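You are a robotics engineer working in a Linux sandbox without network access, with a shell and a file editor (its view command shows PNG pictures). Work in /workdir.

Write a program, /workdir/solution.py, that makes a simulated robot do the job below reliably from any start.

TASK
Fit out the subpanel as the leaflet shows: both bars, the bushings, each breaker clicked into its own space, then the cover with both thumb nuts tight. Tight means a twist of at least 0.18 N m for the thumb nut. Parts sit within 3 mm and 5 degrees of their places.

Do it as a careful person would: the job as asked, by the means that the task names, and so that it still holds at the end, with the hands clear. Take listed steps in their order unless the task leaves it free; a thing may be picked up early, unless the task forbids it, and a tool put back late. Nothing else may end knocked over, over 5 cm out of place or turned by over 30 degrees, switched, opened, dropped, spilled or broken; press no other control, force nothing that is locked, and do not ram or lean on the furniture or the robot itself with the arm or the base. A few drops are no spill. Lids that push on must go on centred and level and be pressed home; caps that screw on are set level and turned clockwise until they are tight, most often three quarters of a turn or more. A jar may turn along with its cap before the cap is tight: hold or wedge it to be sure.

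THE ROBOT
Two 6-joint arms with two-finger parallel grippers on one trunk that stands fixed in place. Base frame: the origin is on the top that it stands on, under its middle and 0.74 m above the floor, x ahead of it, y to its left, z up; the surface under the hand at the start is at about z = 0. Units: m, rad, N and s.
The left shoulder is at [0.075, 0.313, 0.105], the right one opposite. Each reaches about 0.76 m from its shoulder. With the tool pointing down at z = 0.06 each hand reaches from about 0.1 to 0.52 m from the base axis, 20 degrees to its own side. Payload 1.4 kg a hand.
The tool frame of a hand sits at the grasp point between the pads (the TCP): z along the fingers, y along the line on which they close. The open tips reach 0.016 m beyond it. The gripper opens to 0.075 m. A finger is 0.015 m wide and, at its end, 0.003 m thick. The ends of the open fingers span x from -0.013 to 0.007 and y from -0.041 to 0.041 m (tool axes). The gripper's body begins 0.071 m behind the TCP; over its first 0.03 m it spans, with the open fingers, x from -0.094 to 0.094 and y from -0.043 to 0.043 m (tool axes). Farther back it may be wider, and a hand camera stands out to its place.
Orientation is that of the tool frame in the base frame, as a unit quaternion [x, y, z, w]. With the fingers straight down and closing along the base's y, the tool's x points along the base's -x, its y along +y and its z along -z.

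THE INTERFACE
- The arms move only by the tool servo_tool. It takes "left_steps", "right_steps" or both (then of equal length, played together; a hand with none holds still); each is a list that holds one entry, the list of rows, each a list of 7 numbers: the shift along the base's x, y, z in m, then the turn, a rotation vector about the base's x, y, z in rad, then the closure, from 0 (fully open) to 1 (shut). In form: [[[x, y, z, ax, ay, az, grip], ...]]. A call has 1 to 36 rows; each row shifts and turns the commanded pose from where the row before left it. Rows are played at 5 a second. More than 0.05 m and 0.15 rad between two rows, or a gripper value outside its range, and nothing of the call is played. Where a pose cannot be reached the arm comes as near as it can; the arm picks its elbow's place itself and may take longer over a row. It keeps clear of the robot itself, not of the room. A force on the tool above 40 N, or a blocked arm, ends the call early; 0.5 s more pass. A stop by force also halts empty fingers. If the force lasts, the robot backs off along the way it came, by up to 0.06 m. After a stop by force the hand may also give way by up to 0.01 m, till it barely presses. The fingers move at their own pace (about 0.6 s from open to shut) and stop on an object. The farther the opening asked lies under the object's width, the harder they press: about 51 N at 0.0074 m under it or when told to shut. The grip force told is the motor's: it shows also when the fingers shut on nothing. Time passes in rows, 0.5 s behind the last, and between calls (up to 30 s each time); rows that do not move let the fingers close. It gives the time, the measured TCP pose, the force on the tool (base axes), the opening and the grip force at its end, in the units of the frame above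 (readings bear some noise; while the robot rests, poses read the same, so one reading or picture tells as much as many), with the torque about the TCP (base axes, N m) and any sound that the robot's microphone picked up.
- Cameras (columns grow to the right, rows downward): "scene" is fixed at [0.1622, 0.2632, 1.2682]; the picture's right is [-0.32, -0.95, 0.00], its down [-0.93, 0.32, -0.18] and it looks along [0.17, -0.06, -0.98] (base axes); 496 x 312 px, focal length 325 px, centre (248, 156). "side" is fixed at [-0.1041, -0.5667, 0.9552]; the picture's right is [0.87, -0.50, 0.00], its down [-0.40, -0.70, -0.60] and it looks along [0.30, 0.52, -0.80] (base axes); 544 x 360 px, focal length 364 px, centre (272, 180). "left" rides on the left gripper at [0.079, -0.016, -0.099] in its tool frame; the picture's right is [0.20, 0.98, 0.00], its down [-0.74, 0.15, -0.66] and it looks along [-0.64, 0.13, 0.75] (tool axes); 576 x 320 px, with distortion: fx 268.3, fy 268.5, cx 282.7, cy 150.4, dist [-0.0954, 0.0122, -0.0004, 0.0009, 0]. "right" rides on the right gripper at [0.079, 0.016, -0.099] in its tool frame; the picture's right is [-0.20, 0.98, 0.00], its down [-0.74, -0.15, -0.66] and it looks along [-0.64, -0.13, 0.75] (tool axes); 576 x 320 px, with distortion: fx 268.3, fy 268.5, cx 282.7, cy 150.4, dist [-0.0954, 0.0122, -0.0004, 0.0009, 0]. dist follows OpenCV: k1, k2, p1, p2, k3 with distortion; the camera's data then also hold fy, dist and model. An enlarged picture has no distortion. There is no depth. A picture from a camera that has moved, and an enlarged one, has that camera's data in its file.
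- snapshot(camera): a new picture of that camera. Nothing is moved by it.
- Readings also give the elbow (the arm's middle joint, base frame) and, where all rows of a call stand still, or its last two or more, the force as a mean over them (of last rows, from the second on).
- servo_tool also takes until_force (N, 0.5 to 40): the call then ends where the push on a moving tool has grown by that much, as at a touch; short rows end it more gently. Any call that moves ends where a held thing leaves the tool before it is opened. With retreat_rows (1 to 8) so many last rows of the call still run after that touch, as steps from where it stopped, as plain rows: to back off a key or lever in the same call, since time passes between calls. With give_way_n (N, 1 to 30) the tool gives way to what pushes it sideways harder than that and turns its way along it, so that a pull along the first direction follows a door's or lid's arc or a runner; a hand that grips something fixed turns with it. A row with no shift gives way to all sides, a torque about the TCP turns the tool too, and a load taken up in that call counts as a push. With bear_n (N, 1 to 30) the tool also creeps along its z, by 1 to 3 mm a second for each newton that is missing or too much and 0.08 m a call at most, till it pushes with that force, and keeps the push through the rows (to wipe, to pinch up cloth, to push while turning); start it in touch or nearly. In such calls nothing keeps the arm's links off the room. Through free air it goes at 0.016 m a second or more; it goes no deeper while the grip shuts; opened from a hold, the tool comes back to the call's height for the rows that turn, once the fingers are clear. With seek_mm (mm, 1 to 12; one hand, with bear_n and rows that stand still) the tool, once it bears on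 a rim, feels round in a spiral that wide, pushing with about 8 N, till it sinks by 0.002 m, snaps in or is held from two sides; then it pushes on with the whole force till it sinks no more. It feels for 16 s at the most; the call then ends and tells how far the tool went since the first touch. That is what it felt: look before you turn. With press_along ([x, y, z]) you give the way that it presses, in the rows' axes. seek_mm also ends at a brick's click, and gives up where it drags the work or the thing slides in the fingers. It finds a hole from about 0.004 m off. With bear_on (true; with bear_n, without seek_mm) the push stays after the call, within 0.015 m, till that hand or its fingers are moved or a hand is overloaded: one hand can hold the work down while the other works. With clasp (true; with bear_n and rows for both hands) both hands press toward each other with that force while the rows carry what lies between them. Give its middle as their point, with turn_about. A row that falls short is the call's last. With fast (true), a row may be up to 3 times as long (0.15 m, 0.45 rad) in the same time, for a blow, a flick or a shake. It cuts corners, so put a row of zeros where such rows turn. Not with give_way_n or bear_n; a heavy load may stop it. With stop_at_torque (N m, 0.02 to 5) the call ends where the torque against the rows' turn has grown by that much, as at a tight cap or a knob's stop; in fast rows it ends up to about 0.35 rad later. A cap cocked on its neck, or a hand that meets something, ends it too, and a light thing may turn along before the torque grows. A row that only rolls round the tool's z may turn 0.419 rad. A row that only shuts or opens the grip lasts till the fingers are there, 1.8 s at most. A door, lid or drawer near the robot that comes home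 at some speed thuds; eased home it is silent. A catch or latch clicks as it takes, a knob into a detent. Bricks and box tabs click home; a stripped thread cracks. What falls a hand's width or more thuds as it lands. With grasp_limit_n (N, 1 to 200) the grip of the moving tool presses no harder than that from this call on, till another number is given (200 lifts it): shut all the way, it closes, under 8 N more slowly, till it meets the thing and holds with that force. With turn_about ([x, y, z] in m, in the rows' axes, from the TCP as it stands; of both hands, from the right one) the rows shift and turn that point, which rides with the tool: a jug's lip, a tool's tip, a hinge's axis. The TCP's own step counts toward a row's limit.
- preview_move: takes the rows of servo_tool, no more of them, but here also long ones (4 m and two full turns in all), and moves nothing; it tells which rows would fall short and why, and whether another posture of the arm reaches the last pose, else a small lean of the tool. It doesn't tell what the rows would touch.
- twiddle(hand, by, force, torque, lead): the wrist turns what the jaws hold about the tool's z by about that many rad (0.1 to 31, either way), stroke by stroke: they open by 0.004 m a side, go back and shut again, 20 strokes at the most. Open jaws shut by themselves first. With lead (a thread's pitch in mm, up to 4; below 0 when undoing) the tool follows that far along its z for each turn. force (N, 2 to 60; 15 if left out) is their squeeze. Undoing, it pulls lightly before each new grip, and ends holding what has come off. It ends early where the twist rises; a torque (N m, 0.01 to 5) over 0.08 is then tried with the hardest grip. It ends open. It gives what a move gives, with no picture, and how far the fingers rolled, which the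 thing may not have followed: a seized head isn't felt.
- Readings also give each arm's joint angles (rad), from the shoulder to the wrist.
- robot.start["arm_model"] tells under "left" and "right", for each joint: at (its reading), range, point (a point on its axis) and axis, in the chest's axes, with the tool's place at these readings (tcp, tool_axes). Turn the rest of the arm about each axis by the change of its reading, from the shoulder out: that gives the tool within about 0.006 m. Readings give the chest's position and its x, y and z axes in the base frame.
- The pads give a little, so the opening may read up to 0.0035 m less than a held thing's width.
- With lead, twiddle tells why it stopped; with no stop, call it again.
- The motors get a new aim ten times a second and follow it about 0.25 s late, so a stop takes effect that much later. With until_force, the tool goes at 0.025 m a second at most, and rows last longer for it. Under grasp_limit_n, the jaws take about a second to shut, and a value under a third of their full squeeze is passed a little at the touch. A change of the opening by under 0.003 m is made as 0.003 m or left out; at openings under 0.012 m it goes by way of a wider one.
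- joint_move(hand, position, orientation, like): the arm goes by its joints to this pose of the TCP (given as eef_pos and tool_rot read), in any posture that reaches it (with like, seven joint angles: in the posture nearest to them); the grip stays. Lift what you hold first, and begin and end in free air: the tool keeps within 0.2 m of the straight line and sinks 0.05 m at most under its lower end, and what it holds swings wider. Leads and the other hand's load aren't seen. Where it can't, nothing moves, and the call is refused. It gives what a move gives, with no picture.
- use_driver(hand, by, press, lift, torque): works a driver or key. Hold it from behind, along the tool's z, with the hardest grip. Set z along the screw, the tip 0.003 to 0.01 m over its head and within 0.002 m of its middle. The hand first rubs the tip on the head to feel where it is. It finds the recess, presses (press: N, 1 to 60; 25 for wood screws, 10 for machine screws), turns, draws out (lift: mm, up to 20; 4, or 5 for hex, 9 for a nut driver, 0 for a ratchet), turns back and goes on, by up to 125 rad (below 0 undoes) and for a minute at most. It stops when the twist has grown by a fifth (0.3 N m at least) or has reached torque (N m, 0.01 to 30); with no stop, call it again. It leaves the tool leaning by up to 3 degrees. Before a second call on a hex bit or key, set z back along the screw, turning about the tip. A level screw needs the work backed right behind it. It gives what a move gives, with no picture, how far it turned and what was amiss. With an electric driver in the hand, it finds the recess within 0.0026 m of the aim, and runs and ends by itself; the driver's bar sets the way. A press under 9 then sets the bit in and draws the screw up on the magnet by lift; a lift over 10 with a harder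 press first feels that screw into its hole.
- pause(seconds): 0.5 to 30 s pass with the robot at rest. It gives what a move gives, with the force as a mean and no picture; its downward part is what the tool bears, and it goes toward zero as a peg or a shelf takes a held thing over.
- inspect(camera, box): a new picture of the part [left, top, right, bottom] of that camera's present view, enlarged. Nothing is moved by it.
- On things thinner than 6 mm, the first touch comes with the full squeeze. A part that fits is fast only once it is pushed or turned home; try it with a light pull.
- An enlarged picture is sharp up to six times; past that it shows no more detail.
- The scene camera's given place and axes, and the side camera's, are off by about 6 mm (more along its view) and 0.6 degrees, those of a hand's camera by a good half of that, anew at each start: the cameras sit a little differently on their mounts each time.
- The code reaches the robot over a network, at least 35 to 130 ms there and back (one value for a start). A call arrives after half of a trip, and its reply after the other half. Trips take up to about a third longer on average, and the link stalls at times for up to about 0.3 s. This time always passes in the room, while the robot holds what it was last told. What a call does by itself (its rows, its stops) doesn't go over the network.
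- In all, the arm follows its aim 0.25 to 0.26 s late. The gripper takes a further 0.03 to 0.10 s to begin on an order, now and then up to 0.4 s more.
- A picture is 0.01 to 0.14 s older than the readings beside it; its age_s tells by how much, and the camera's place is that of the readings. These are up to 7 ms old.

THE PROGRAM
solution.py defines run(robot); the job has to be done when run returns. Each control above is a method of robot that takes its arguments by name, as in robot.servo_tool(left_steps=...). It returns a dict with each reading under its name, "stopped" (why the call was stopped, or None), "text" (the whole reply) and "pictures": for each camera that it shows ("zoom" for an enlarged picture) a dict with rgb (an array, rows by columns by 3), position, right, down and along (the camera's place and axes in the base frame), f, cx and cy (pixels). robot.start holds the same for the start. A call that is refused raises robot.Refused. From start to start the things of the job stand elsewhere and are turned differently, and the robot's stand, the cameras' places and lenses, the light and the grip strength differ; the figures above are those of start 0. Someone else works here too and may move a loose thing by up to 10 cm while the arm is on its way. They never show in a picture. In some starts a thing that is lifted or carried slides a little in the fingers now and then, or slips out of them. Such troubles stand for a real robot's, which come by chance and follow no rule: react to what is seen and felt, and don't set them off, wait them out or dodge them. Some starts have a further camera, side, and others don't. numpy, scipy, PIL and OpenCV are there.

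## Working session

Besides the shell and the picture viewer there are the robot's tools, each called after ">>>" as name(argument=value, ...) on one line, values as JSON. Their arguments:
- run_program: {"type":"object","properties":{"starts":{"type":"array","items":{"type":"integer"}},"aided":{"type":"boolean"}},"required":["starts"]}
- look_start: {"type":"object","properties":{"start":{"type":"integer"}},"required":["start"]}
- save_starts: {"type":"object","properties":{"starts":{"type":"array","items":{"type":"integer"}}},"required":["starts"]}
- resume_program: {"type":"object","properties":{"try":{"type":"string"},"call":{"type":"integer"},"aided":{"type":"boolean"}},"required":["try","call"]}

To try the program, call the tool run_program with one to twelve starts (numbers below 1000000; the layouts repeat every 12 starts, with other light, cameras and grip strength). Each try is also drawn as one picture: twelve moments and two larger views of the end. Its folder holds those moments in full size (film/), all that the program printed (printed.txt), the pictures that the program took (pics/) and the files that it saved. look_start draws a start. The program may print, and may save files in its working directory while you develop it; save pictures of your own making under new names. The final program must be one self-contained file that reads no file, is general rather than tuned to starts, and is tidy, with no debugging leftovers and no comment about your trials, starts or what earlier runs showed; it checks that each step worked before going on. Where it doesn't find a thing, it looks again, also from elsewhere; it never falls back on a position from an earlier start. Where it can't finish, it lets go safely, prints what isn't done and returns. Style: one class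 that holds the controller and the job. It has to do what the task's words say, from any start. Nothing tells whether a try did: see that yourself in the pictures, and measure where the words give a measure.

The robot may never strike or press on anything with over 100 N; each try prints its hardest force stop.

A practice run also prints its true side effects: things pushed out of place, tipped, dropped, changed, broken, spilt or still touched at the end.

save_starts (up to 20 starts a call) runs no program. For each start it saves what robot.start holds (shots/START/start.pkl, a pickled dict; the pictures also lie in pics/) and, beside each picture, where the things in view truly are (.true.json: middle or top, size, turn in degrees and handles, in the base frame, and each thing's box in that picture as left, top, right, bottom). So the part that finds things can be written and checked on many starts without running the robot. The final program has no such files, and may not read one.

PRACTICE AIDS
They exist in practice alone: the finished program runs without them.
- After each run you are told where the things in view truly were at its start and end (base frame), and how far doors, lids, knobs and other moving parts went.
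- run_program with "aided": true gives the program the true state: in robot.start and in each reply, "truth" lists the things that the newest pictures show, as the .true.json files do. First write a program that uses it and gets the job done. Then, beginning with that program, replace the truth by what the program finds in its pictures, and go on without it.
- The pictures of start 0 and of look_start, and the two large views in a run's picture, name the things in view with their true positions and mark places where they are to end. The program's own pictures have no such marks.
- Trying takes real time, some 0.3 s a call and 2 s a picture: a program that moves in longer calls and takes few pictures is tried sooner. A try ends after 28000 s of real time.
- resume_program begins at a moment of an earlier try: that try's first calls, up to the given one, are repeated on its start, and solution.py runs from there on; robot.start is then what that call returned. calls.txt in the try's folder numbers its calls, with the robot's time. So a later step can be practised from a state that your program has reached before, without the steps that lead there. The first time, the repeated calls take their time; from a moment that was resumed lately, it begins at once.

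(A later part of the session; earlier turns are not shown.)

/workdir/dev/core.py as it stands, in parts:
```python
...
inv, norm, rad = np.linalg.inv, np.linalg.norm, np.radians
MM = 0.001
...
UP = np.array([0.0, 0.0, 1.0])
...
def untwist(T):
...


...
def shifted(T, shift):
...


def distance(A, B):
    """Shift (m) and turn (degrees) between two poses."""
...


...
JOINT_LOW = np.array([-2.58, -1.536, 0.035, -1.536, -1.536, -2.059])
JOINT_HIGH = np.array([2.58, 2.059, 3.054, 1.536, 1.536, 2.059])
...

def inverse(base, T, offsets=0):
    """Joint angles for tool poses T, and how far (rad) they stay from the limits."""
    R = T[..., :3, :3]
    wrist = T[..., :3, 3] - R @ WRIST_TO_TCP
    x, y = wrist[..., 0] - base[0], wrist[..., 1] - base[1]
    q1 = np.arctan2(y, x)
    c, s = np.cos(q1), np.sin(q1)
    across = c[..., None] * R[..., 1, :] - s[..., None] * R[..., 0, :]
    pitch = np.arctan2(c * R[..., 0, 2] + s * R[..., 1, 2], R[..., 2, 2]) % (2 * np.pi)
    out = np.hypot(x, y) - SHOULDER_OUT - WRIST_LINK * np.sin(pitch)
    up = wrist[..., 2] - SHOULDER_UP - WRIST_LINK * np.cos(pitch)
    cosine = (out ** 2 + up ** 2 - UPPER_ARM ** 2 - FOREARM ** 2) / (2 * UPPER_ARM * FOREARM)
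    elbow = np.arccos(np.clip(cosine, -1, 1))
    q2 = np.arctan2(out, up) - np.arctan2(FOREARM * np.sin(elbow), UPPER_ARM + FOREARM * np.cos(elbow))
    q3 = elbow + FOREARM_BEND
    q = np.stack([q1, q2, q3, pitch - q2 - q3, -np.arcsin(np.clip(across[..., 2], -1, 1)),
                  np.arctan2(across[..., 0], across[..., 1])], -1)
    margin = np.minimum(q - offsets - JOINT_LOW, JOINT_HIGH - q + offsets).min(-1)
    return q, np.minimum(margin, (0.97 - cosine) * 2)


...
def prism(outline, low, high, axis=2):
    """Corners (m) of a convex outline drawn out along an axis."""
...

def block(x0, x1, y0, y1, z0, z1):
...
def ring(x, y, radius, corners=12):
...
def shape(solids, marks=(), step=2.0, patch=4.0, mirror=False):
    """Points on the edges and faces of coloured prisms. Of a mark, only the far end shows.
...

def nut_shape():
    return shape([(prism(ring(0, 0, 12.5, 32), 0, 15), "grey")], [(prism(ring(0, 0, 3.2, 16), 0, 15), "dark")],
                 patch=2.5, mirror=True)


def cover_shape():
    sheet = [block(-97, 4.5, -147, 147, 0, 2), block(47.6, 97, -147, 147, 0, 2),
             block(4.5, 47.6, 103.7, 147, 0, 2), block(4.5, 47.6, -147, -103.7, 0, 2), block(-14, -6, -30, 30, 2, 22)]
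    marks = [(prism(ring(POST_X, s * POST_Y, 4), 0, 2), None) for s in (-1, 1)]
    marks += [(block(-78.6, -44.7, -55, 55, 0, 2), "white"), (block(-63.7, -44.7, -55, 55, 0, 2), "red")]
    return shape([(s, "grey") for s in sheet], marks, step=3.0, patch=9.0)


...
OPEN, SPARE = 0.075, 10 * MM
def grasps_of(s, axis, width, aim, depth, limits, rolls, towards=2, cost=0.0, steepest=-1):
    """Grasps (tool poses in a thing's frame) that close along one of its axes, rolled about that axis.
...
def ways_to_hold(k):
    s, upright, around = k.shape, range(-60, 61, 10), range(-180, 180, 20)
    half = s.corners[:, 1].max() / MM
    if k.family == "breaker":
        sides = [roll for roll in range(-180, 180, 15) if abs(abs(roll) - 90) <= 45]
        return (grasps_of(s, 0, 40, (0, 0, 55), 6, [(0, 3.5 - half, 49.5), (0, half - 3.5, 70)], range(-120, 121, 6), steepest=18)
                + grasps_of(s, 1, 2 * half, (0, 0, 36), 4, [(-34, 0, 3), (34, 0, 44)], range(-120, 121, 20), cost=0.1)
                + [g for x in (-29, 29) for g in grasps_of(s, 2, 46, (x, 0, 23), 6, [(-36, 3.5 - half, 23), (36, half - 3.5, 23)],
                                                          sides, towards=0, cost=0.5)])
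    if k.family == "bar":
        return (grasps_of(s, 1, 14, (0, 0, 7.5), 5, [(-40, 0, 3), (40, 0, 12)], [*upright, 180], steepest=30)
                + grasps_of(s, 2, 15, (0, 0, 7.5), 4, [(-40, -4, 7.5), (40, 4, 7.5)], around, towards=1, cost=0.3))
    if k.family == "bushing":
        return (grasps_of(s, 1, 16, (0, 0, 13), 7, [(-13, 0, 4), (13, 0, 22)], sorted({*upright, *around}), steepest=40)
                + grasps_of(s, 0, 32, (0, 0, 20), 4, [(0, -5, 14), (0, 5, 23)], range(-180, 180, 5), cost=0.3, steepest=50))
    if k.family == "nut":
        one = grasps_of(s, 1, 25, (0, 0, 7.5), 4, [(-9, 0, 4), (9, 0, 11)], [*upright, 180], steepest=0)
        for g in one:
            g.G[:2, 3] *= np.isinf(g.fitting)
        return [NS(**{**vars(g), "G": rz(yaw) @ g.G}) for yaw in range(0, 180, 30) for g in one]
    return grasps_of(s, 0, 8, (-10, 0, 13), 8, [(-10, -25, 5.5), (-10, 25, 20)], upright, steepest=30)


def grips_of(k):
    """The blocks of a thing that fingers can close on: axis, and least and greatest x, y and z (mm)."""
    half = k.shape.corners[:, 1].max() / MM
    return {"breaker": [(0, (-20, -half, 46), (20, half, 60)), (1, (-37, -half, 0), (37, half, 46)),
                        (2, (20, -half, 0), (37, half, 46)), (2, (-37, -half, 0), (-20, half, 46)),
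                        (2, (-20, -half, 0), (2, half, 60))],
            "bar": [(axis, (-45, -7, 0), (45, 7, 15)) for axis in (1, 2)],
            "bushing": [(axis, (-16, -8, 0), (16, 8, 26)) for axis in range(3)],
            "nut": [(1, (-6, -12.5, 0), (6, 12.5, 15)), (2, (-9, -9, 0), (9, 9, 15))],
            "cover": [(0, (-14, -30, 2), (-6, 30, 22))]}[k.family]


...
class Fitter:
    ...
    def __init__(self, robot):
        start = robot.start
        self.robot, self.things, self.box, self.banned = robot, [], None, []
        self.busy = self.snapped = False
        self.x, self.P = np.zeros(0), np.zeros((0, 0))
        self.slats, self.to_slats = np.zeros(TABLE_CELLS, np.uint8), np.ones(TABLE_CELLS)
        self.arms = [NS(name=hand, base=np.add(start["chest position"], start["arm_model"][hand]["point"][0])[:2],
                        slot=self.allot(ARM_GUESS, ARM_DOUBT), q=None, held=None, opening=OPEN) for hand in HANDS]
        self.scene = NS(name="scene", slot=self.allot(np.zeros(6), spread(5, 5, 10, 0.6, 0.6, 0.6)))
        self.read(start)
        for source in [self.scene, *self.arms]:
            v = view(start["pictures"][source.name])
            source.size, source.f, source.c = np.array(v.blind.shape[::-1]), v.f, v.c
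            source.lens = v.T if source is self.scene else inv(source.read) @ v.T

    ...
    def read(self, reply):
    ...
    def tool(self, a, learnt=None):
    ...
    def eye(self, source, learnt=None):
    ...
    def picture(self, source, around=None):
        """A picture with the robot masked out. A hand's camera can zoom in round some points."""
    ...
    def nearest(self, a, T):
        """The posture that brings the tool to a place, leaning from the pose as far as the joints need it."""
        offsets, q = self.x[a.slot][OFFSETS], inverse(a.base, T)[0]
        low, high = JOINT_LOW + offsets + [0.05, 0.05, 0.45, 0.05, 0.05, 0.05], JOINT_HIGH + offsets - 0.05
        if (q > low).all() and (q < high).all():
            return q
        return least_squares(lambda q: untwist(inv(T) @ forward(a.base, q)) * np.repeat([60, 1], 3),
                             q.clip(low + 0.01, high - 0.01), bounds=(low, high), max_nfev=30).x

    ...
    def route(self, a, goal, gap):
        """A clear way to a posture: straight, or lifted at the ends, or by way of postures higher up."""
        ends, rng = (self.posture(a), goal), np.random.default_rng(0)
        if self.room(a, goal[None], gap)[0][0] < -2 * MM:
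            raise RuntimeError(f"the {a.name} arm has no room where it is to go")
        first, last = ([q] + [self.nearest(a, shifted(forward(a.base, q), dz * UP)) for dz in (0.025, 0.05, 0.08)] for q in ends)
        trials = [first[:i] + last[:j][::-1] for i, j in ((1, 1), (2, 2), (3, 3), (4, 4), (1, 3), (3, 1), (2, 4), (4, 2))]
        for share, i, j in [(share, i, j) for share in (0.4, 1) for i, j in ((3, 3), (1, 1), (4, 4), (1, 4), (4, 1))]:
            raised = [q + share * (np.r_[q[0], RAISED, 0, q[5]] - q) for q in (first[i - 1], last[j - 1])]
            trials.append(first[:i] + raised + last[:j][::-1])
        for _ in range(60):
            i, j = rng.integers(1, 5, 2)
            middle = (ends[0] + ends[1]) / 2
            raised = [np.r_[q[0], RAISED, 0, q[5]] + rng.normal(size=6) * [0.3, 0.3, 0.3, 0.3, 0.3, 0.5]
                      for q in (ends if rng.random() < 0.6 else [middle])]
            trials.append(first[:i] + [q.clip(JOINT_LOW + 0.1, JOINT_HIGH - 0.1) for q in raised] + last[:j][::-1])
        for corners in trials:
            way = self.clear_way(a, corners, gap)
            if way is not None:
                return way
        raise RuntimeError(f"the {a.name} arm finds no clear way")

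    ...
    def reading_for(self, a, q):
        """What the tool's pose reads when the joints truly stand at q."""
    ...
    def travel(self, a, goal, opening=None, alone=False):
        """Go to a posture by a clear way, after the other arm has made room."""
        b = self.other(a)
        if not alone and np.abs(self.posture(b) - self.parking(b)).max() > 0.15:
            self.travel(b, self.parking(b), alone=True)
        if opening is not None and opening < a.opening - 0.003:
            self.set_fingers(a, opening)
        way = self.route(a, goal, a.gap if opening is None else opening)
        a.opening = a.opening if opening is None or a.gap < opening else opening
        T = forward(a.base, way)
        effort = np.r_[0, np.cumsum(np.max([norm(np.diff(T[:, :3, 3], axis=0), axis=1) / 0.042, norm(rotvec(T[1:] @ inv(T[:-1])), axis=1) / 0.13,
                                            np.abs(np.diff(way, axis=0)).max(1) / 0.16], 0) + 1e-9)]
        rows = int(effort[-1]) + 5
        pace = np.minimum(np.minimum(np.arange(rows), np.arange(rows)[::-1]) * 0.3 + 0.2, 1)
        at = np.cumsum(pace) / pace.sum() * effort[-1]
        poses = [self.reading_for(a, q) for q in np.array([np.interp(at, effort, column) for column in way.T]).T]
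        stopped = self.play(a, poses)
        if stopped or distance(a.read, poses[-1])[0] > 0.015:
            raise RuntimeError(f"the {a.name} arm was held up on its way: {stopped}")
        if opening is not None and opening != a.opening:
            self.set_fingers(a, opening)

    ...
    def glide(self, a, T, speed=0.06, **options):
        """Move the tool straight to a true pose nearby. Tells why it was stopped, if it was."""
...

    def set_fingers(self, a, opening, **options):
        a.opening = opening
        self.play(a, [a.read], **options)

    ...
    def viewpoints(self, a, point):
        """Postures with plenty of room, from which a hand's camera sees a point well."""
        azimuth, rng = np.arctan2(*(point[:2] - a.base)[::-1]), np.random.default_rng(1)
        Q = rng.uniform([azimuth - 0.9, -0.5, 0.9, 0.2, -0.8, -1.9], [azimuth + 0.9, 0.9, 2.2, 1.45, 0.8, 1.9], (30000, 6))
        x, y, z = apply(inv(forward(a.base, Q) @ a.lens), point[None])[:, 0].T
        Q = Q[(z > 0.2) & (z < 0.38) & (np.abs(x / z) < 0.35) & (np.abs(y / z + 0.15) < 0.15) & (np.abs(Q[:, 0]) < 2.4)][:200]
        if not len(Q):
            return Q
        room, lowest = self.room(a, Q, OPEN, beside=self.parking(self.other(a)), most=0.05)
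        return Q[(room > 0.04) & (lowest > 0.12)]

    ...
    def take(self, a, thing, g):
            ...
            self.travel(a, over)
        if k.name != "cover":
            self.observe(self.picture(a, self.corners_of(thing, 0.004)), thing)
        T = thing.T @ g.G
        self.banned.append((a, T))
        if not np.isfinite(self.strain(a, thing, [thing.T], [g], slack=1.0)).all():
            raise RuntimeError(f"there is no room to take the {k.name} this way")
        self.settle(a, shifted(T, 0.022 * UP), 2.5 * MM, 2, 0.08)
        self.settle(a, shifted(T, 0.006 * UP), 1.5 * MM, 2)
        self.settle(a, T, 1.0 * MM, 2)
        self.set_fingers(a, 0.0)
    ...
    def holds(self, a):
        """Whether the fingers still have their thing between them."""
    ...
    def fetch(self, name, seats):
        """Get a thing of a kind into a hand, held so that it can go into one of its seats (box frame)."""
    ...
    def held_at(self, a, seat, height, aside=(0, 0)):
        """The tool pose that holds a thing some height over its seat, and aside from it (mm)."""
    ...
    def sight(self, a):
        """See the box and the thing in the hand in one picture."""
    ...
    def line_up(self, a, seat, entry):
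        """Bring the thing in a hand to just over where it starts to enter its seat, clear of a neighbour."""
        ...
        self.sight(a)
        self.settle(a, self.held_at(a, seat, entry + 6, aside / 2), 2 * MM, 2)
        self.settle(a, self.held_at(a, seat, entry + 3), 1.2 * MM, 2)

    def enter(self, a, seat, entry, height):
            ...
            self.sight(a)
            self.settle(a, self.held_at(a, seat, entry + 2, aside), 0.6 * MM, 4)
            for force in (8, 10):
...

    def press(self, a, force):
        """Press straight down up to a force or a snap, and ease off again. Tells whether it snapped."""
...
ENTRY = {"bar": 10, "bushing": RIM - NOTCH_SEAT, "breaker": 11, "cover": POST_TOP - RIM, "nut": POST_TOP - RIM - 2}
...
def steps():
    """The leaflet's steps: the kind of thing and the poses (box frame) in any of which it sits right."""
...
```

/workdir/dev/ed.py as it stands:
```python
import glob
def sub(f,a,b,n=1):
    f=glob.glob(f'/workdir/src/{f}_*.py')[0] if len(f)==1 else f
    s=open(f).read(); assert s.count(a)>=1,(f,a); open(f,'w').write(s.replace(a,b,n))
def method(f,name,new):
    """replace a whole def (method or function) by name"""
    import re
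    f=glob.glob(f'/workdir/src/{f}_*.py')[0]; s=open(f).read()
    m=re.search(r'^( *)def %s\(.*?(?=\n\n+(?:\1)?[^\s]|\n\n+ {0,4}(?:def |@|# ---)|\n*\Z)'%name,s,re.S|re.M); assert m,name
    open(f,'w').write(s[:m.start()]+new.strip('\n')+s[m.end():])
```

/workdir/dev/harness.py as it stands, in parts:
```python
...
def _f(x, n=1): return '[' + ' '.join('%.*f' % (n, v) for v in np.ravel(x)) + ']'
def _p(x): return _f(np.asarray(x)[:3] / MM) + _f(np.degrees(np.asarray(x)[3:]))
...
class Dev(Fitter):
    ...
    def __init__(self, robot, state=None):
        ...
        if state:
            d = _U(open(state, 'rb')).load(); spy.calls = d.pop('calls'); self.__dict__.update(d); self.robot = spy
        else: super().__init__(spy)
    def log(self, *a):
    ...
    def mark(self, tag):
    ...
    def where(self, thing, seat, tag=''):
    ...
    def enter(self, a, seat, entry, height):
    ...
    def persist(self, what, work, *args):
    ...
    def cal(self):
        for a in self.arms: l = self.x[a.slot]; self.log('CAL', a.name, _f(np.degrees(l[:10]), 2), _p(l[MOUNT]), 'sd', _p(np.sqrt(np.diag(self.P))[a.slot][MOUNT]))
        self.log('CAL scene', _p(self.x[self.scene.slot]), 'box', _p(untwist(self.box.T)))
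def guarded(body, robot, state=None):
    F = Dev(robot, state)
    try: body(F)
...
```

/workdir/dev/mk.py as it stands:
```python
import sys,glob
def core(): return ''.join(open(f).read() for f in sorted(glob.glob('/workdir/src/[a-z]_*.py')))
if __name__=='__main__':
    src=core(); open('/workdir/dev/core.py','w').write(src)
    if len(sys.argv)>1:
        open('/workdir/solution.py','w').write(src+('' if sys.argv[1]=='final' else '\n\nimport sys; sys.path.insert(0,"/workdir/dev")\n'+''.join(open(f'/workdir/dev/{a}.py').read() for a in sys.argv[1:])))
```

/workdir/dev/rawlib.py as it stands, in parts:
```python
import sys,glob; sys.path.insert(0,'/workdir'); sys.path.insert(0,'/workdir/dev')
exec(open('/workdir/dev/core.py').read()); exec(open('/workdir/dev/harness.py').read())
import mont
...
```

View /workdir/v/a.png

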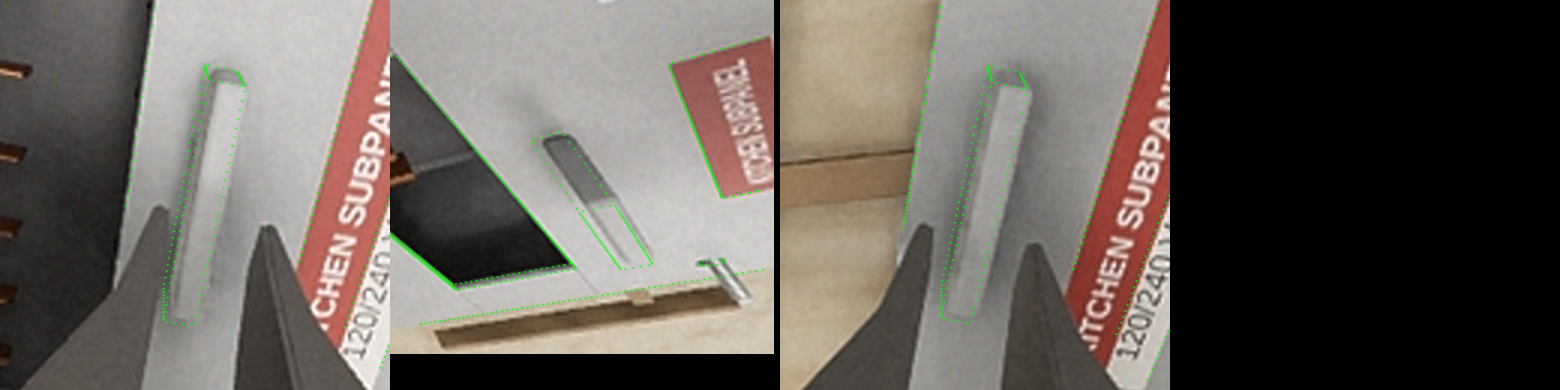

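```bash
cd /workdir/dev; cat > /tmp/e.py <<'E'
import sys; sys.path.insert(0,'/workdir/dev')
from ed import *
sub('b','block(-14, -6, -30, 30, 2, 22)','block(-18, -10, -30, 30, 2, 22)')
sub('e','grasps_of(s, 0, 8, (-10, 0, 13), 8, [(-10, -25, 5.5), (-10, 25, 20)]','grasps_of(s, 0, 8, (-14, 0, 13), 8, [(-14, -25, 5.5), (-14, 25, 20)]')
sub('e','(0, (-14, -30, 2), (-6, 30, 22))','(0, (-18, -30, 2), (-10, 30, 22))')
method('b','nut_shape','''
def nut_shape():
    return shape([(prism(ring(0, 0, 13, 32), 3, 15), "grey"), (prism(ring(0, 0, 7, 8), 0, 3), None)],
                 [(prism(ring(0, 0, 3.3, 16), 3, 15), "dark")], patch=2.5, mirror=True)
''')
sub('e','one = grasps_of(s, 1, 25, (0, 0, 7.5), 4, [(-9, 0, 4), (9, 0, 11)]','one = grasps_of(s, 1, 25.4, (0, 0, 8), 4, [(-9, 0, 4), (9, 0, 11)]')
sub('e','"nut": [(1, (-6, -12.5, 0), (6, 12.5, 15))','"nut": [(1, (-6, -12.7, 3), (6, 12.7, 15))')
sub('a','''    margin = np.minimum(q - offsets - JOINT_LOW, JOINT_HIGH - q + offsets).min(-1)
''','''    margin = np.minimum(q - offsets - JOINT_LOW, upper_limits(q3) - q + offsets).min(-1)
''')
sub('a','''def inverse(base''','''def upper_limits(elbow):
    """The wrist bends down the less, the straighter the elbow is."""
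    return JOINT_HIGH - np.multiply.outer(0.07 / (np.maximum(elbow, 0.45) - 0.1), np.eye(6)[3])


def inverse(base''')
sub('g','JOINT_HIGH + offsets - 0.05','upper_limits(q[2]) + offsets - 0.05')
sub('g','q.clip(JOINT_LOW + 0.1, JOINT_HIGH - 0.1)','q.clip(JOINT_LOW + 0.17, JOINT_HIGH - 0.17)')
sub('h','2.2, 1.45, 0.8, 1.9]','2.2, 1.36, 0.8, 1.9]')
E
python3 /tmp/e.py; python3 mk.py; cd /workdir/dev; (timeout 550 python3 t_plan.py 0 13 26 15 4 5 > /tmp/p1.txt 2>&1 &  timeout 550 python3 t_plan.py 18 31 20 9 10 23 > /tmp/p2.txt 2>&1; wait); cat /tmp/p1.txt /tmp/p2.txt
```

```text
0 plan 12 all 16 gb:l1*2.1(36>36)l1(10>10) wb:r2*1.4(23>23)r0(42>48)l0(18>18) bb:r2*1.4(15>15)r0(30>60)l0(12>12) yb:l2*2.2(5>5)r0(30>60)l0(12>12)
13 plan 10 all 14 bb:l2*1.5(28>28)r0(30>60)l0(6>6) wb:l2*1.7(16>16)r0(42>48)r0(18>18)
26 plan 12 all 17 nb:l1*2.5(39>39)r1(0>0) b:NOPLAN ob:r2*1.3(48>48)r0(42>48)r0(0>0) bb:r2*1.5(20>20)r0(42>48)r0(6>6) yb:r2*1.4(19>19)r0(42>48)r0(6>6) yb:r2*1.5(32>32)r0(36>54)r0(6>6)
15 plan 9 all 13 yb:r2*1.5(3>3)r0(30>60)l0(6>6) yb:l2*2.0(19>19)l0(30>60)l0(6>6) wb:l2*1.6(12>12)r0(42>48)l0(12>12)
4 plan 6 all 10 gb:r1*2.1(29>29)r1(0>0) b:NOPLAN yb:r2*1.5(42>42)r0(42>48)r0(6>6) wb:r2*1.4(48>48)r0(42>48)r0(6>6)
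5 plan 9 all 13 gb:l1*1.7(19>19)r1(0>0) yb:r2*1.4(25>25)r0(36>54)r0(6>6) yb:r2*1.4(45>45)r0(42>48)r0(6>6) wb:r2*2.0(48>48)r0(42>48)r0(6>6) c:NOPLAN
18 plan 12 all 17 ob:r2*1.4(4>4)r0(48>42)r0(6>6) yb:r2*1.4(24>24)r0(42>48)r0(6>6)
31 plan 9 all 14 
20 plan 12 all 16 nb:l1*2.0(43>43)l1(0>0) gb:l1*2.3(46>46)l1(0>0) ob:r2*1.4(29>29)l0(42>48)l0(12>12) yb:l2*1.4(2>2)l0(30>60)l0(6>6) yb:l2*1.5(13>13)l0(36>54)l0(6>6)
9 plan 9 all 13 gb:r1*2.0(33>33)r1(10>10) yb:r2*1.5(9>9)r0(42>48)r0(6>6)
10 plan 7 all 11 gb:l1*2.6(34>34)r1(10>10) b:NOPLAN wb:r2*1.5(4>4)r0(42>48)r0(6>6) wb:r2*1.5(14>14)r0(30>60)r0(6>6) NOWAY n:NOPLAN
23 plan 10 all 14 ob:l2*1.2(35>35)l0(42>48)l0(12>12) n:l1*2.6(44>44)l1(0>0)
```

```bash
cd /workdir/dev; cat > /tmp/e.py <<'E'
import sys; sys.path.insert(0,'/workdir/dev')
from ed import *
method('g','settle','''
    def settle(self, a, T, within=0.6 * MM, tries=4, speed=0.06, **options):
        """Bring the tool to a true pose nearby, through free air, and make up for the joints' friction."""
        for _ in range(tries):
            shift, angle = distance(self.tool(a), T)
            if shift < within and angle < 0.3 + 0.5 * within / MM:
                break
            stopped = self.glide(a, T, speed, **options)
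            shift, angle = distance(self.tool(a), T)
            if stopped or shift > 0.009 or angle > 3:
                a.astray = not stopped
                raise RuntimeError(f"the {a.name} hand was held up: {stopped}")
''')
sub('g','''            raise RuntimeError(f"the {a.name} arm was held up on its way''','''            a.astray = not stopped
            raise RuntimeError(f"the {a.name} arm was held up on its way''')
sub('g','''    def set_fingers(''','''    def aim_anew(self, a):
        """Bring an arm's command, which has run away from the arm, back to just above where it is."""
        T = self.reading_for(a, self.nearest(a, shifted(self.tool(a), 0.02 * UP)))
        a.astray = False
        self.read(self.robot.joint_move(hand=a.name, position=T[:3, 3].tolist(), like=list(self.reply[a.name + "_joint angles"]),
                                        orientation=Rotation.from_matrix(T[:3, :3]).as_quat().tolist()))

    def set_fingers(''')
sub('f','held=None, opening=OPEN)','held=None, opening=OPEN, astray=False)')
sub('h','''        for a in self.arms:
            if not self.holds(a) and''','''        for a in self.arms:
            if a.astray:
                self.aim_anew(a)
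            if not self.holds(a) and''')
sub('h','''        self.settle(a, shifted(T, 0.006 * UP), 1.5 * MM, 2)
        self.settle(a, T, 1.0 * MM, 2)''','''        self.settle(a, shifted(T, 0.006 * UP), 1.5 * MM, 2, until_force=20)
        self.settle(a, T, 1.0 * MM, 2)''')
sub('h','self.held_at(a, seat, entry + 2, aside), 0.6','self.held_at(a, seat, entry + 2.7, aside), 0.6')
sub('h','''        self.settle(a, self.held_at(a, seat, entry + 6, aside / 2), 2 * MM, 2)
        self.settle(a, self.held_at(a, seat, entry + 3), 1.2 * MM, 2)''','''        self.settle(a, self.held_at(a, seat, entry + 7, aside / 2), 2 * MM, 2, until_force=20)
        self.settle(a, self.held_at(a, seat, entry + 3.5), 1.2 * MM, 2)''')
sub('/workdir/dev/harness.py',"self.__dict__.update(d); self.robot = spy","self.__dict__.update(d); self.robot = spy; [vars(a).setdefault('astray', False) for a in self.arms]")
E
python3 /tmp/e.py
cat > x7.py <<'E'
def body(F):
    name,seats=steps()[12]
    if not F.persist(name,F.fit_out,name,seats): return
    F.cal()
    a,seat=F.fetch('nut',steps()[13][1]); F.line_up(a,seat,ENTRY['nut']); F.mark('nut lined')
    F.enter(a,seat,ENTRY['nut'],9); F.mark('nut entered'); F.sight(a); F.where(a.held,seat)
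def run(robot): guarded(body,robot,'/workdir/runs/013_start13/state_50.pkl')
E
python3 mk.py harness x7
```

```text
(no output)
```

>>> resume_program(try="013_start13", call=50, aided=true)

```text
start 13: the program ran to its end; ended at 165 s after 58 calls; force stops 0; side effects: sub nut0 is still touched; picture: runs/021_start13/film.png
truly, at the start (base frame, m): neutral bar middle [0.44, 0.288, 0.008], turned -57.0 degrees; ground bar middle [0.613, 0.47, 0.008], turned 139.0 degrees; cable bushing middle [0.473, 0.183, 0.013], turned 142.0 degrees; cable bushing middle [0.522, -0.051, 0.013], turned 61.0 degrees; cable bushing middle [0.425, 0.155, 0.013], turned -93.0 degrees; subpanel cover middle [0.29, 0.522, 0.019], turned 163.0 degrees; orange double breaker middle [0.315, -0.186, 0.025], turned -23.0 degrees; yellow breaker middle [0.236, -0.352, 0.012], turned -157.0 degrees; white breaker middle [0.44, -0.26, 0.012], turned 21.0 degrees; blue breaker middle [0.131, 0.015, 0.012], turned 39.0 degrees; yellow breaker middle [0.337, -0.294, 0.012], turned 96.0 degrees; yellow breaker middle [0.145, -0.108, 0.012], turned -101.0 degrees; white breaker middle [0.472, 0.064, 0.012], turned 53.0 degrees; thumb nut middle [0.339, -0.101, 0.008], turned 121.0 degrees; thumb nut middle [0.467, -0.026, 0.008], turned 122.0 degrees; cable staple carton middle [0.67, -0.35, 0.035], turned -99.0 degrees
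truly, at the end (base frame, m): neutral bar middle [0.44, 0.288, 0.008], turned -57.0 degrees; ground bar middle [0.613, 0.47, 0.008], turned 139.0 degrees; cable bushing middle [0.473, 0.183, 0.013], turned 142.0 degrees; cable bushing middle [0.522, -0.051, 0.013], turned 61.0 degrees; cable bushing middle [0.425, 0.155, 0.013], turned -93.0 degrees; subpanel cover middle [0.295, 0.15, 0.073], turned -90.0 degrees; orange double breaker middle [0.315, -0.186, 0.025], turned -23.0 degrees; yellow breaker middle [0.236, -0.352, 0.012], turned -157.0 degrees; white breaker middle [0.44, -0.26, 0.012], turned 21.0 degrees; blue breaker middle [0.131, 0.015, 0.012], turned 39.0 degrees; yellow breaker middle [0.337, -0.294, 0.012], turned 96.0 degrees; yellow breaker middle [0.145, -0.108, 0.012], turned -101.0 degrees; white breaker middle [0.472, 0.064, 0.012], turned 53.0 degrees; thumb nut middle [0.257, 0.275, 0.085], turned 121.0 degrees; thumb nut middle [0.467, -0.026, 0.008], turned 122.0 degrees; leaflet middle [0.661, 0.133, 0.133], turned -87.0 degrees
```

```bash
cd /workdir; grep -v "obs .* T \(True\|None\)" runs/021_start13/log.txt | cut -c1-200 | tail -75
```

```text
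  60   110   mv l 1 [262.1 189.2 181.2] miss [0.4 -0.7 -0.3][-0.2 0.1 0.1] F [0 -0 0] gap 18.1   
  61   114   mv l 15 [284.9 540.9 79.6] miss [-1.5 -1.0 2.1][-0.0 -0.3 0.4] F [0 0 1] gap 18.1   
  62   114 PIC left f 228
  63   116   mv l 2 [284.7 542.4 53.1] miss [1.7 0.4 -1.0][0.1 -0.1 -0.0] F [-0 -1 1] gap 18.1   
  64   117   mv l 2 [282.9 542.4 38.0] miss [-0.2 0.5 -0.2][-0.2 0.4 0.1] F [-2 -2 -1] gap 18.1 {'until_force': 20}  
  65   118   mv l 1 [282.4 542.4 32.4] miss [-0.7 0.5 0.2][-0.1 0.2 -0.4] F [1 1 1] gap 18.1   
  66   119   mv l 1 [282.0 542.6 32.2] miss [-0.4 0.2 -0.2][0.0 -0.0 0.2] F [0 0 0] gap 7.8   
  67   120   mv l 2 [285.8 542.8 55.8] miss [4.7 0.9 -4.7][-0.0 -0.9 0.1] F [-1 -1 -6] gap 7.8   
  68   120   mv l 1 [281.8 540.8 60.6] miss [0.4 -1.1 0.1][-0.3 -0.4 0.1] F [2 1 -5] gap 7.8   
  69   120 PIC left f 228
  69   120   obs co H True n359 m0.73 s2 [0.7 -0.8 0.6][0.4 -0.2 0.2]  true-err [-11 7 1] tilt 2
  69   120   in hand vs grasp [-0.6 -0.1 -0.3][-0.1 -0.0 -0.1]
  70   127   mv l 28 [274.7 159.2 125.3] miss [-7.0 5.2 1.7][0.8 0.7 -0.3] F [2 -1 -3] gap 7.8   
  70   127   TEXT [-0.342 -0.185 2.018 1.243 0.148 -1.933] [0.342 -0.187 0.000 2.019 1.243 1.422 1.934] ["left joints allow a turn about the tool's z of: [4.189, 0.0]"]
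  71   127 PIC left f 228
  71   127   obs co H True n352 m0.73 s1 [0.4 0.1 0.2][-0.0 0.3 0.0]  true-err [-1 6 1] tilt 1
  72   129   mv l 2 [281.4 153.3 106.1] miss [-0.1 -1.1 0.8][-0.0 0.1 -0.5] F [1 -0 -3] gap 7.8 {'until_force': 20}  
  73   130   mv l 1 [282.0 153.9 101.2] miss [0.5 -0.4 -0.5][-0.1 0.1 0.1] F [-0 0 -4] gap 7.8   
  73   130   FIT lined [0.4 -0.4 17.0] [-0.1 0.2 0.1]
  74   130 PIC left f 228
  74   130   obs co H True n361 m0.70 s0 [0.2 0.0 0.1][0.0 0.3 -0.0]  true-err [-1 6 0] tilt 1
  75   131   mv l 1 [280.9 153.3 99.8] miss [-0.5 -1.0 -1.1][-0.1 -0.2 0.1] F [1 -0 -3] gap 7.8   
  76   132   mv l 1 [281.8 153.2 101.4] miss [0.3 -1.1 0.5][-0.2 -0.3 -0.0] F [-1 -0 -5] gap 7.8   
  77   133   mv l 1 [282.3 154.5 101.4] miss [0.8 0.2 0.5][-0.2 -0.1 0.3] F [-1 -0 -6] gap 7.8   
  78   134   mv l 1 [281.8 153.5 101.1] miss [0.2 -0.8 0.2][0.1 0.2 0.0] F [-1 1 -4] gap 7.8   
  79   135   mv l 6 [280.6 154.8 84.7] miss [-0.8 0.6 1.4][-0.6 0.3 -0.1] F [0 -2 1] gap 7.8 {'until_force': 8}  
  79   135   FIT entered [-1.0 0.3 0.4] [-0.7 0.3 -0.1]
  80   136   mv l 1 [280.0 154.3 84.1] miss [-0.6 -0.5 1.9][-0.1 -0.1 0.0] F [2 2 10] gap 7.8   
  81   137   mv l 1 [279.6 153.7 83.7] miss [-0.5 -0.6 2.1][-0.2 0.1 -0.2] F [0 2 14] gap 7.8   
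  82   138   mv l 1 [279.2 153.6 83.2] miss [-0.3 -0.1 2.0][-0.1 -0.1 0.0] F [1 8 22] gap 7.8   
  83   139   mv l 1 [279.2 152.5 84.6] miss [-0.1 -1.1 -5.5][-0.2 -0.0 -0.1] F [-1 2 0] gap 7.8   
  83   139   PRESS False
  84   140   mv l 1 [280.1 152.3 85.8] miss [0.0 0.4 0.0][0.0 0.0 0.1] F [0 1 -1] gap 17.8   
  85   141   mv l 3 [283.9 150.5 131.0] miss [3.9 -1.9 0.4][-0.2 -0.6 -0.2] F [-0 1 -1] gap 17.8   
  86   141 PIC left f 228
  86   141   obs co B True n442 m0.71 s3 [-1.3 0.0 1.6][-0.0 0.5 -0.1]  true-err [-0 6 1] tilt 0
  86   141   FIT sits True [-0.9 0.0 1.1] [-0.0 0.7 -0.2]
  86   141 == MARK done cover real 41 cpu 5 pics 14
  86   141 CAL left [1.43 -0.12 -0.32 0.63 0.57 1.62 0.06 0.09 0.63 0.32] [-0.6 2.3 4.8][-0.0 -0.2 0.2] sd [0.5 0.7 0.6][0.1 0.2 0.2]
  86   141 CAL right [0.58 -0.36 -1.19 -2.15 -2.35 1.48 0.08 0.26 0.52 0.52] [1.1 1.3 -5.8][-0.0 -0.3 -0.3] sd [0.8 0.7 0.9][0.1 0.2 0.2]
  86   141 CAL scene [-6.5 -6.2 -4.1][-0.0 -0.1 -1.2] box [293.8 156.2 0.0][-0.0 0.1 1.2]
  86   141 TAKE nut left axis 1  lean 0 [342 -95 0]
  87   146   mv l 12 [343.2 -98.1 65.8] miss [0.6 -3.6 1.0][-0.8 -0.1 0.3] F [-2 3 -1] gap 17.8   
  88   146   mv l 1 [342.4 -97.5 65.3] miss [-0.8 0.6 -0.6][0.2 0.1 0.0] F [-2 2 -1] gap 35.7   
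  89   146 PIC left f 228
  90   146 PIC left f 544
  91   148   mv l 2 [342.3 -93.7 42.3] miss [0.0 0.7 0.3][-0.1 -0.1 0.0] F [-3 4 -2] gap 35.7   
  92   149   mv l 2 [341.7 -94.2 26.7] miss [-0.7 0.3 0.7][0.1 0.1 -0.1] F [-0 -3 -0] gap 35.7 {'until_force': 20}  
  93   150   mv l 1 [342.8 -95.7 20.5] miss [0.3 -1.3 0.5][0.0 0.1 -0.2] F [-1 1 0] gap 35.7   
  94   151   mv l 1 [342.3 -93.5 17.2] miss [-0.1 0.9 -2.8][0.2 -0.0 -0.0] F [5 -5 2] gap 35.7   
  95   152   mv l 1 [342.4 -93.8 16.9] miss [0.1 -0.3 -0.3][-0.1 -0.1 -0.0] F [3 -3 1] gap 24.2   
  96   153   mv l 2 [342.4 -92.8 45.7] miss [0.1 0.9 -1.2][0.4 0.0 -0.2] F [-1 1 -2] gap 24.1   
  97   153 PIC left f 418
  97   153   obs nu H True n35 m0.71 s5 [-0.4 0.6 2.5][0.5 -0.8 -0.1]  true-err [6 7 -2] tilt 2
  97   153   in hand vs grasp [-0.5 0.1 -1.1][0.0 -0.3 0.0]
  98   157   mv l 16 [253.8 283.3 122.5] miss [-2.2 2.3 2.6][0.1 -0.1 0.3] F [0 1 0] gap 24.1   
  99   157 PIC left f 228
  99   157   obs nu H True n37 m0.80 s2 [-0.7 0.1 0.9][0.1 -0.3 -0.0]  true-err [-1 6 -2] tilt 1
 100   159   mv l 2 [257.0 280.5 100.9] miss [0.8 -0.5 -0.8][-0.1 -0.0 -0.1] F [2 0 0] gap 24.1 {'until_force': 20}  
 101   160   mv l 1 [256.4 281.6 98.5] miss [0.3 0.6 0.3][-0.1 -0.0 -0.0] F [1 -0 -1] gap 24.1   
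 101   160 == MARK nut lined real 62 cpu 6 pics 18
 101   160   FIT lined [0.3 0.6 15.8] [-0.1 -0.0 -0.0]
 102   160 PIC left f 228
 102   160   obs nu H True n36 m0.79 s1 [-0.6 0.1 0.7][0.1 -0.3 -0.0]  true-err [-1 6 -2] tilt 1
 103   160   mv l 1 [255.9 279.9 97.1] miss [-0.4 -1.1 -0.0][-0.0 0.0 -0.3] F [1 0 0] gap 24.1   
 104   161   mv l 1 [256.1 280.3 96.9] miss [-0.2 -0.7 -0.2][-0.0 0.0 -0.1] F [-2 -0 -1] gap 24.1   
 105   162   mv l 1 [257.5 280.6 97.5] miss [1.2 -0.5 0.4][-0.0 -0.1 -0.1] F [-1 -0 -1] gap 24.1   
 106   163   mv l 1 [256.5 280.7 97.0] miss [0.2 -0.3 -0.1][-0.0 0.0 0.3] F [1 1 -1] gap 24.1   
 107   164   mv l 3 [255.7 280.9 93.3] miss [-0.6 -0.1 2.9][-0.0 -0.1 0.3] F [-1 0 1] gap 24.1 {'until_force': 8} stopped in row 3 (left hand): the force on the tool changed by as much as was asked; t
 107   164   FIT entered [-0.6 -0.1 10.9] [-0.0 -0.1 0.3]
 107   164 == MARK nut entered real 69 cpu 6 pics 19
 108   164 PIC left f 228
 108   164   obs nu H True n36 m0.80 s1 [-0.4 0.0 0.5][0.1 -0.3 -0.0]  true-err [-1 6 -2] tilt 1
 108   164   FIT  [-0.2 0.1 11.1] [-0.0 -0.1 0.2]
 108   164 == MARK end real 69 cpu 7 pics 20
```

```bash
cd /workdir/dev; cat > x7.py <<'E'
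def txt(F): return [l[:400] for l in F.reply['text'].split('\n') if not l.startswith(('left_', 'right', 'time_s', 'chest', 'truth'))]
def tru(F,a):
    F.picture(a); F.log('TRUE',[(t['centre'],t['yaw'],t['tilt']) for t in F.robot.truth if 'nut' in t['name']])
def body(F):
    a=F.arms[0]; seat=steps()[13][1][0]; tru(F,a)
    F.log(txt(F))
    F.press(a,4); tru(F,a)
    for i in range(3):
        r0=a.read
        F.read(F.robot.twiddle(hand='left',by=4.0,lead=1.0,torque=0.25)); F.log('TW',_p(untwist(inv(r0)@a.read)),_f(a.force),_f(F.reply['left_ft_torque'],2),a.gap,txt(F)); tru(F,a)
def run(robot): guarded(body,robot,'/workdir/runs/021_start13/state_108.pkl')
E
python3 mk.py harness x7
```

```text
(no output)
```

>>> resume_program(try="021_start13", call=108, aided=true)

```text
start 13: the program ran to its end; ended at 230 s after 10 calls; force stops 0; side effects: none; picture: runs/022_start13/film.png
truly, at the start (base frame, m): neutral bar middle [0.44, 0.288, 0.008], turned -57.0 degrees; ground bar middle [0.613, 0.47, 0.008], turned 139.0 degrees; cable bushing middle [0.473, 0.183, 0.013], turned 142.0 degrees; cable bushing middle [0.522, -0.051, 0.013], turned 61.0 degrees; cable bushing middle [0.425, 0.155, 0.013], turned -93.0 degrees; subpanel cover middle [0.29, 0.522, 0.019], turned 163.0 degrees; orange double breaker middle [0.315, -0.186, 0.025], turned -23.0 degrees; yellow breaker middle [0.236, -0.352, 0.012], turned -157.0 degrees; white breaker middle [0.44, -0.26, 0.012], turned 21.0 degrees; blue breaker middle [0.131, 0.015, 0.012], turned 39.0 degrees; yellow breaker middle [0.337, -0.294, 0.012], turned 96.0 degrees; yellow breaker middle [0.145, -0.108, 0.012], turned -101.0 degrees; white breaker middle [0.472, 0.064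, 0.012], turned 53.0 degrees; thumb nut middle [0.339, -0.101, 0.008], turned 121.0 degrees; thumb nut middle [0.467, -0.026, 0.008], turned 122.0 degrees; cable staple carton middle [0.67, -0.35, 0.035], turned -99.0 degrees
truly, at the end (base frame, m): neutral bar middle [0.44, 0.288, 0.008], turned -57.0 degrees; ground bar middle [0.613, 0.47, 0.008], turned 139.0 degrees; cable bushing middle [0.473, 0.183, 0.013], turned 142.0 degrees; cable bushing middle [0.522, -0.051, 0.013], turned 61.0 degrees; cable bushing middle [0.425, 0.155, 0.013], turned -93.0 degrees; subpanel cover middle [0.295, 0.15, 0.073], turned -90.0 degrees; orange double breaker middle [0.315, -0.186, 0.025], turned -23.0 degrees; yellow breaker middle [0.236, -0.352, 0.012], turned -157.0 degrees; white breaker middle [0.44, -0.26, 0.012], turned 21.0 degrees; blue breaker middle [0.131, 0.015, 0.012], turned 39.0 degrees; yellow breaker middle [0.337, -0.294, 0.012], turned 96.0 degrees; yellow breaker middle [0.145, -0.108, 0.012], turned -101.0 degrees; white breaker middle [0.472, 0.064, 0.012], turned 53.0 degrees; thumb nut middle [0.26, 0.276, 0.076], turned 157.0 degrees; thumb nut middle [0.467, -0.026, 0.008], turned 122.0 degrees; leaflet middle [0.661, 0.133, 0.133], turned -87.0 degrees
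```

```bash
cd /workdir; cat runs/022_start13/log.txt | cut -c1-900
```

```text
 109   164 PIC left f 228
 109   164 TRUE [([0.257, 0.275, 0.085], 121.0, 1), ([0.467, -0.026, 0.008], 122.0, 0)]
 109   164 ["left joints allow a turn about the tool's z of: [2.793, -1.571]", "stopped in row 3 (left hand): the force on the tool changed by as much as was asked; the commanded pose now lies on the row's line, as far along as the tool got"]
 110   165   mv l 1 [255.7 280.4 92.9] miss [-0.5 -0.5 2.1][0.0 -0.1 -0.1] F [2 1 12] gap 24.1   
 111   166   mv l 1 [255.6 280.3 93.7] miss [-0.1 -0.1 -2.8][-0.0 -0.0 -0.0] F [-1 -1 -2] gap 24.1   
 111   166   PRESS False
 112   166 PIC left f 228
 112   166 TRUE [([0.257, 0.275, 0.085], 121.0, 1), ([0.467, -0.026, 0.008], 122.0, 0)]
 113   184 TW [-0.6 1.3 0.4][0.6 0.1 48.4] [0.6 0.1 -0.3] [-0.05 -0.01 0.05] 0.0387 ['fingers rolled: 3.997', 'strokes: 3']
 114   184 PIC left f 228
 114   184 TRUE [([0.26, 0.276, 0.077], -107.0, 0), ([0.467, -0.026, 0.008], 122.0, 0)]
 115   203 TW [0.1 1.6 -0.6][0.2 -0.1 48.9] [-1.1 0.3 0.4] [-0.03 -0.02 0.05] 0.0387 ['fingers rolled: 3.997', 'strokes: 3']
 116   203 PIC left f 228
 116   203 TRUE [([0.26, 0.276, 0.077], 26.0, 0), ([0.467, -0.026, 0.008], 122.0, 0)]
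 117   230 TW [-1.3 1.9 -1.1][-0.8 -1.2 -132.0] [1.6 0.7 -0.2] [-0.03 -0.03 0.04] 0.0386 ['fingers rolled: 3.997', 'strokes: 3']
 118   230 PIC left f 228
 118   230 TRUE [([0.26, 0.276, 0.076], 157.0, 0), ([0.467, -0.026, 0.008], 122.0, 0)]
 118   230 == MARK end real 56 cpu 2 pics 5
```

```bash
cd /workdir/dev; cat > x7.py <<'E'
def txt(F): return [l[:400] for l in F.reply['text'].split('\n') if not l.startswith(('left_', 'right', 'time_s', 'chest', 'truth'))]
def tru(F,a):
    F.picture(a); F.log('TRUE',[(t['centre'],t['yaw'],t['tilt']) for t in F.robot.truth if 'nut' in t['name']][:1])
def body(F):
    a=F.arms[0]; seat=steps()[13][1][0]
    for i in range(6):
        r0=a.read
        F.read(F.robot.twiddle(hand='left',by=9.0,lead=1.0,torque=0.3)); F.log('TW',_p(untwist(inv(r0)@a.read)),_f(a.force),_f(F.reply['left_ft_torque'],2),a.gap,_f(a.q,2),txt(F)); tru(F,a); F.mark('tw')
        if 'rolled: 9' not in F.reply['text'] and 'rolled: 8.9' not in F.reply['text']: break
def run(robot): guarded(body,robot,'/workdir/runs/022_start13/state_118.pkl')
E
python3 mk.py harness x7
```

```text
(no output)
```

>>> resume_program(try="022_start13", call=118, aided=true)

```text
start 13: the program ran to its end; ended at 372 s after 6 calls; force stops 0; side effects: none; picture: runs/023_start13/film.png
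truly, at the start (base frame, m): neutral bar middle [0.44, 0.288, 0.008], turned -57.0 degrees; ground bar middle [0.613, 0.47, 0.008], turned 139.0 degrees; cable bushing middle [0.473, 0.183, 0.013], turned 142.0 degrees; cable bushing middle [0.522, -0.051, 0.013], turned 61.0 degrees; cable bushing middle [0.425, 0.155, 0.013], turned -93.0 degrees; subpanel cover middle [0.29, 0.522, 0.019], turned 163.0 degrees; orange double breaker middle [0.315, -0.186, 0.025], turned -23.0 degrees; yellow breaker middle [0.236, -0.352, 0.012], turned -157.0 degrees; white breaker middle [0.44, -0.26, 0.012], turned 21.0 degrees; blue breaker middle [0.131, 0.015, 0.012], turned 39.0 degrees; yellow breaker middle [0.337, -0.294, 0.012], turned 96.0 degrees; yellow breaker middle [0.145, -0.108, 0.012], turned -101.0 degrees; white breaker middle [0.472, 0.064, 0.012], turned 53.0 degrees; thumb nut middle [0.339, -0.101, 0.008], turned 121.0 degrees; thumb nut middle [0.467, -0.026, 0.008], turned 122.0 degrees; cable staple carton middle [0.67, -0.35, 0.035], turned -99.0 degrees
truly, at the end (base frame, m): neutral bar middle [0.44, 0.288, 0.008], turned -57.0 degrees; ground bar middle [0.613, 0.47, 0.008], turned 139.0 degrees; cable bushing middle [0.473, 0.183, 0.013], turned 142.0 degrees; cable bushing middle [0.522, -0.051, 0.013], turned 61.0 degrees; cable bushing middle [0.425, 0.155, 0.013], turned -93.0 degrees; subpanel cover middle [0.295, 0.15, 0.073], turned -90.0 degrees; orange double breaker middle [0.315, -0.186, 0.025], turned -23.0 degrees; yellow breaker middle [0.236, -0.352, 0.012], turned -157.0 degrees; white breaker middle [0.44, -0.26, 0.012], turned 21.0 degrees; blue breaker middle [0.131, 0.015, 0.012], turned 39.0 degrees; yellow breaker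 middle [0.337, -0.294, 0.012], turned 96.0 degrees; yellow breaker middle [0.145, -0.108, 0.012], turned -101.0 degrees; white breaker middle [0.472, 0.064, 0.012], turned 53.0 degrees; thumb nut middle [0.26, 0.276, 0.072], turned 83.0 degrees; thumb nut middle [0.467, -0.026, 0.008], turned 122.0 degrees; leaflet middle [0.661, 0.133, 0.133], turned -87.0 degrees
```

```bash
cd /workdir; cat runs/023_start13/log.txt | grep -v PIC | cut -c1-900
```

```text
 119   261 TW [0.4 1.7 -0.3][1.6 1.1 154.3] [1.2 -0.3 0.7] [-0.01 0.03 0.04] 0.0386 [-0.31 -0.23 2.15 1.22 0.01 1.23] ['fingers rolled: 9.006', 'strokes: 4']
 120   261 TRUE [([0.26, 0.276, 0.075], 2.0, 0)]
 120   261 == MARK tw real 26 cpu 2 pics 1
 121   301 TW [-0.7 1.3 -1.0][-0.4 -0.9 -25.1] [0.7 0.2 -0.1] [-0.01 -0.03 0.00] 0.0385 [-0.26 -0.18 2.10 1.20 0.02 0.83] ['fingers rolled: 9.006', 'strokes: 4']
 122   301 TRUE [([0.26, 0.276, 0.073], -152.0, 0)]
 122   301 == MARK tw real 58 cpu 2 pics 2
 123   372 TW [-1.4 0.3 2.5][-1.0 0.4 -25.8] [0.9 0.6 0.3] [-0.03 0.02 0.00] 0.0382 [-0.21 -0.13 2.07 1.18 0.00 0.43] ['fingers rolled: 8.482', 'strokes: 7']
 124   372 TRUE [([0.26, 0.276, 0.072], 83.0, 0)]
 124   372 == MARK tw real 118 cpu 2 pics 3
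 124   372 == MARK end real 118 cpu 2 pics 3
```

```bash
cd /workdir/dev; cat > x7.py <<'E'
def txt(F): return [l[:400] for l in F.reply['text'].split('\n') if not l.startswith(('left_', 'right_', 'time_s', 'chest', 'truth'))]
def tru(F,a):
    F.picture(a); F.log('TRUE',[(t['centre'],t['yaw'],t['tilt']) for t in F.robot.truth if 'nut' in t['name']][:1])
def body(F):
    a=F.arms[0]; seat=steps()[13][1][0]
    F.log({k:v for k,v in F.reply.items() if not k.startswith(('right','truth','text'))})
    r0=a.read
    F.read(F.robot.twiddle(hand='left',by=3.0,lead=1.0,torque=0.3)); F.log('TW',_p(untwist(inv(r0)@a.read)),_f(a.force),_f(F.reply['left_ft_torque'],2),a.gap,_f(a.q,2),F.reply['stopped'],txt(F)); tru(F,a); F.mark('tw')
    F.set_fingers(a,0.0)
    for i in range(14):
        F.read(F.robot.servo_tool(left_steps=[[[0,0,0,0,0,-0.04,1.0]]])); F.log('turn',_f(a.q,3),_f(a.force),_f(F.reply['left_ft_torque'],2),F.reply['left_grip_force'],txt(F)[1:]); tru(F,a)
def run(robot): guarded(body,robot,'/workdir/runs/023_start13/state_124.pkl')
E
python3 mk.py harness x7
```

```text
(no output)
```

>>> resume_program(try="023_start13", call=124, aided=true)

```text
start 13: the program ran to its end; ended at 404 s after 31 calls; force stops 0; side effects: sub nut0 is still touched; picture: runs/024_start13/film.png
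truly, at the start (base frame, m): neutral bar middle [0.44, 0.288, 0.008], turned -57.0 degrees; ground bar middle [0.613, 0.47, 0.008], turned 139.0 degrees; cable bushing middle [0.473, 0.183, 0.013], turned 142.0 degrees; cable bushing middle [0.522, -0.051, 0.013], turned 61.0 degrees; cable bushing middle [0.425, 0.155, 0.013], turned -93.0 degrees; subpanel cover middle [0.29, 0.522, 0.019], turned 163.0 degrees; orange double breaker middle [0.315, -0.186, 0.025], turned -23.0 degrees; yellow breaker middle [0.236, -0.352, 0.012], turned -157.0 degrees; white breaker middle [0.44, -0.26, 0.012], turned 21.0 degrees; blue breaker middle [0.131, 0.015, 0.012], turned 39.0 degrees; yellow breaker middle [0.337, -0.294, 0.012], turned 96.0 degrees; yellow breaker middle [0.145, -0.108, 0.012], turned -101.0 degrees; white breaker middle [0.472, 0.064, 0.012], turned 53.0 degrees; thumb nut middle [0.339, -0.101, 0.008], turned 121.0 degrees; thumb nut middle [0.467, -0.026, 0.008], turned 122.0 degrees; cable staple carton middle [0.67, -0.35, 0.035], turned -99.0 degrees
truly, at the end (base frame, m): neutral bar middle [0.44, 0.288, 0.008], turned -57.0 degrees; ground bar middle [0.613, 0.47, 0.008], turned 139.0 degrees; cable bushing middle [0.473, 0.183, 0.013], turned 142.0 degrees; cable bushing middle [0.522, -0.051, 0.013], turned 61.0 degrees; cable bushing middle [0.425, 0.155, 0.013], turned -93.0 degrees; subpanel cover middle [0.295, 0.15, 0.073], turned -90.0 degrees; orange double breaker middle [0.315, -0.186, 0.025], turned -23.0 degrees; yellow breaker middle [0.236, -0.352, 0.012], turned -157.0 degrees; white breaker middle [0.44, -0.26, 0.012], turned 21.0 degrees; blue breaker middle [0.131, 0.015, 0.012], turned 39.0 degrees; yellow breaker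 middle [0.337, -0.294, 0.012], turned 96.0 degrees; yellow breaker middle [0.145, -0.108, 0.012], turned -101.0 degrees; white breaker middle [0.472, 0.064, 0.012], turned 53.0 degrees; thumb nut middle [0.26, 0.276, 0.072], turned -27.0 degrees; thumb nut middle [0.467, -0.026, 0.008], turned 122.0 degrees; leaflet middle [0.661, 0.133, 0.133], turned -87.0 degrees
```

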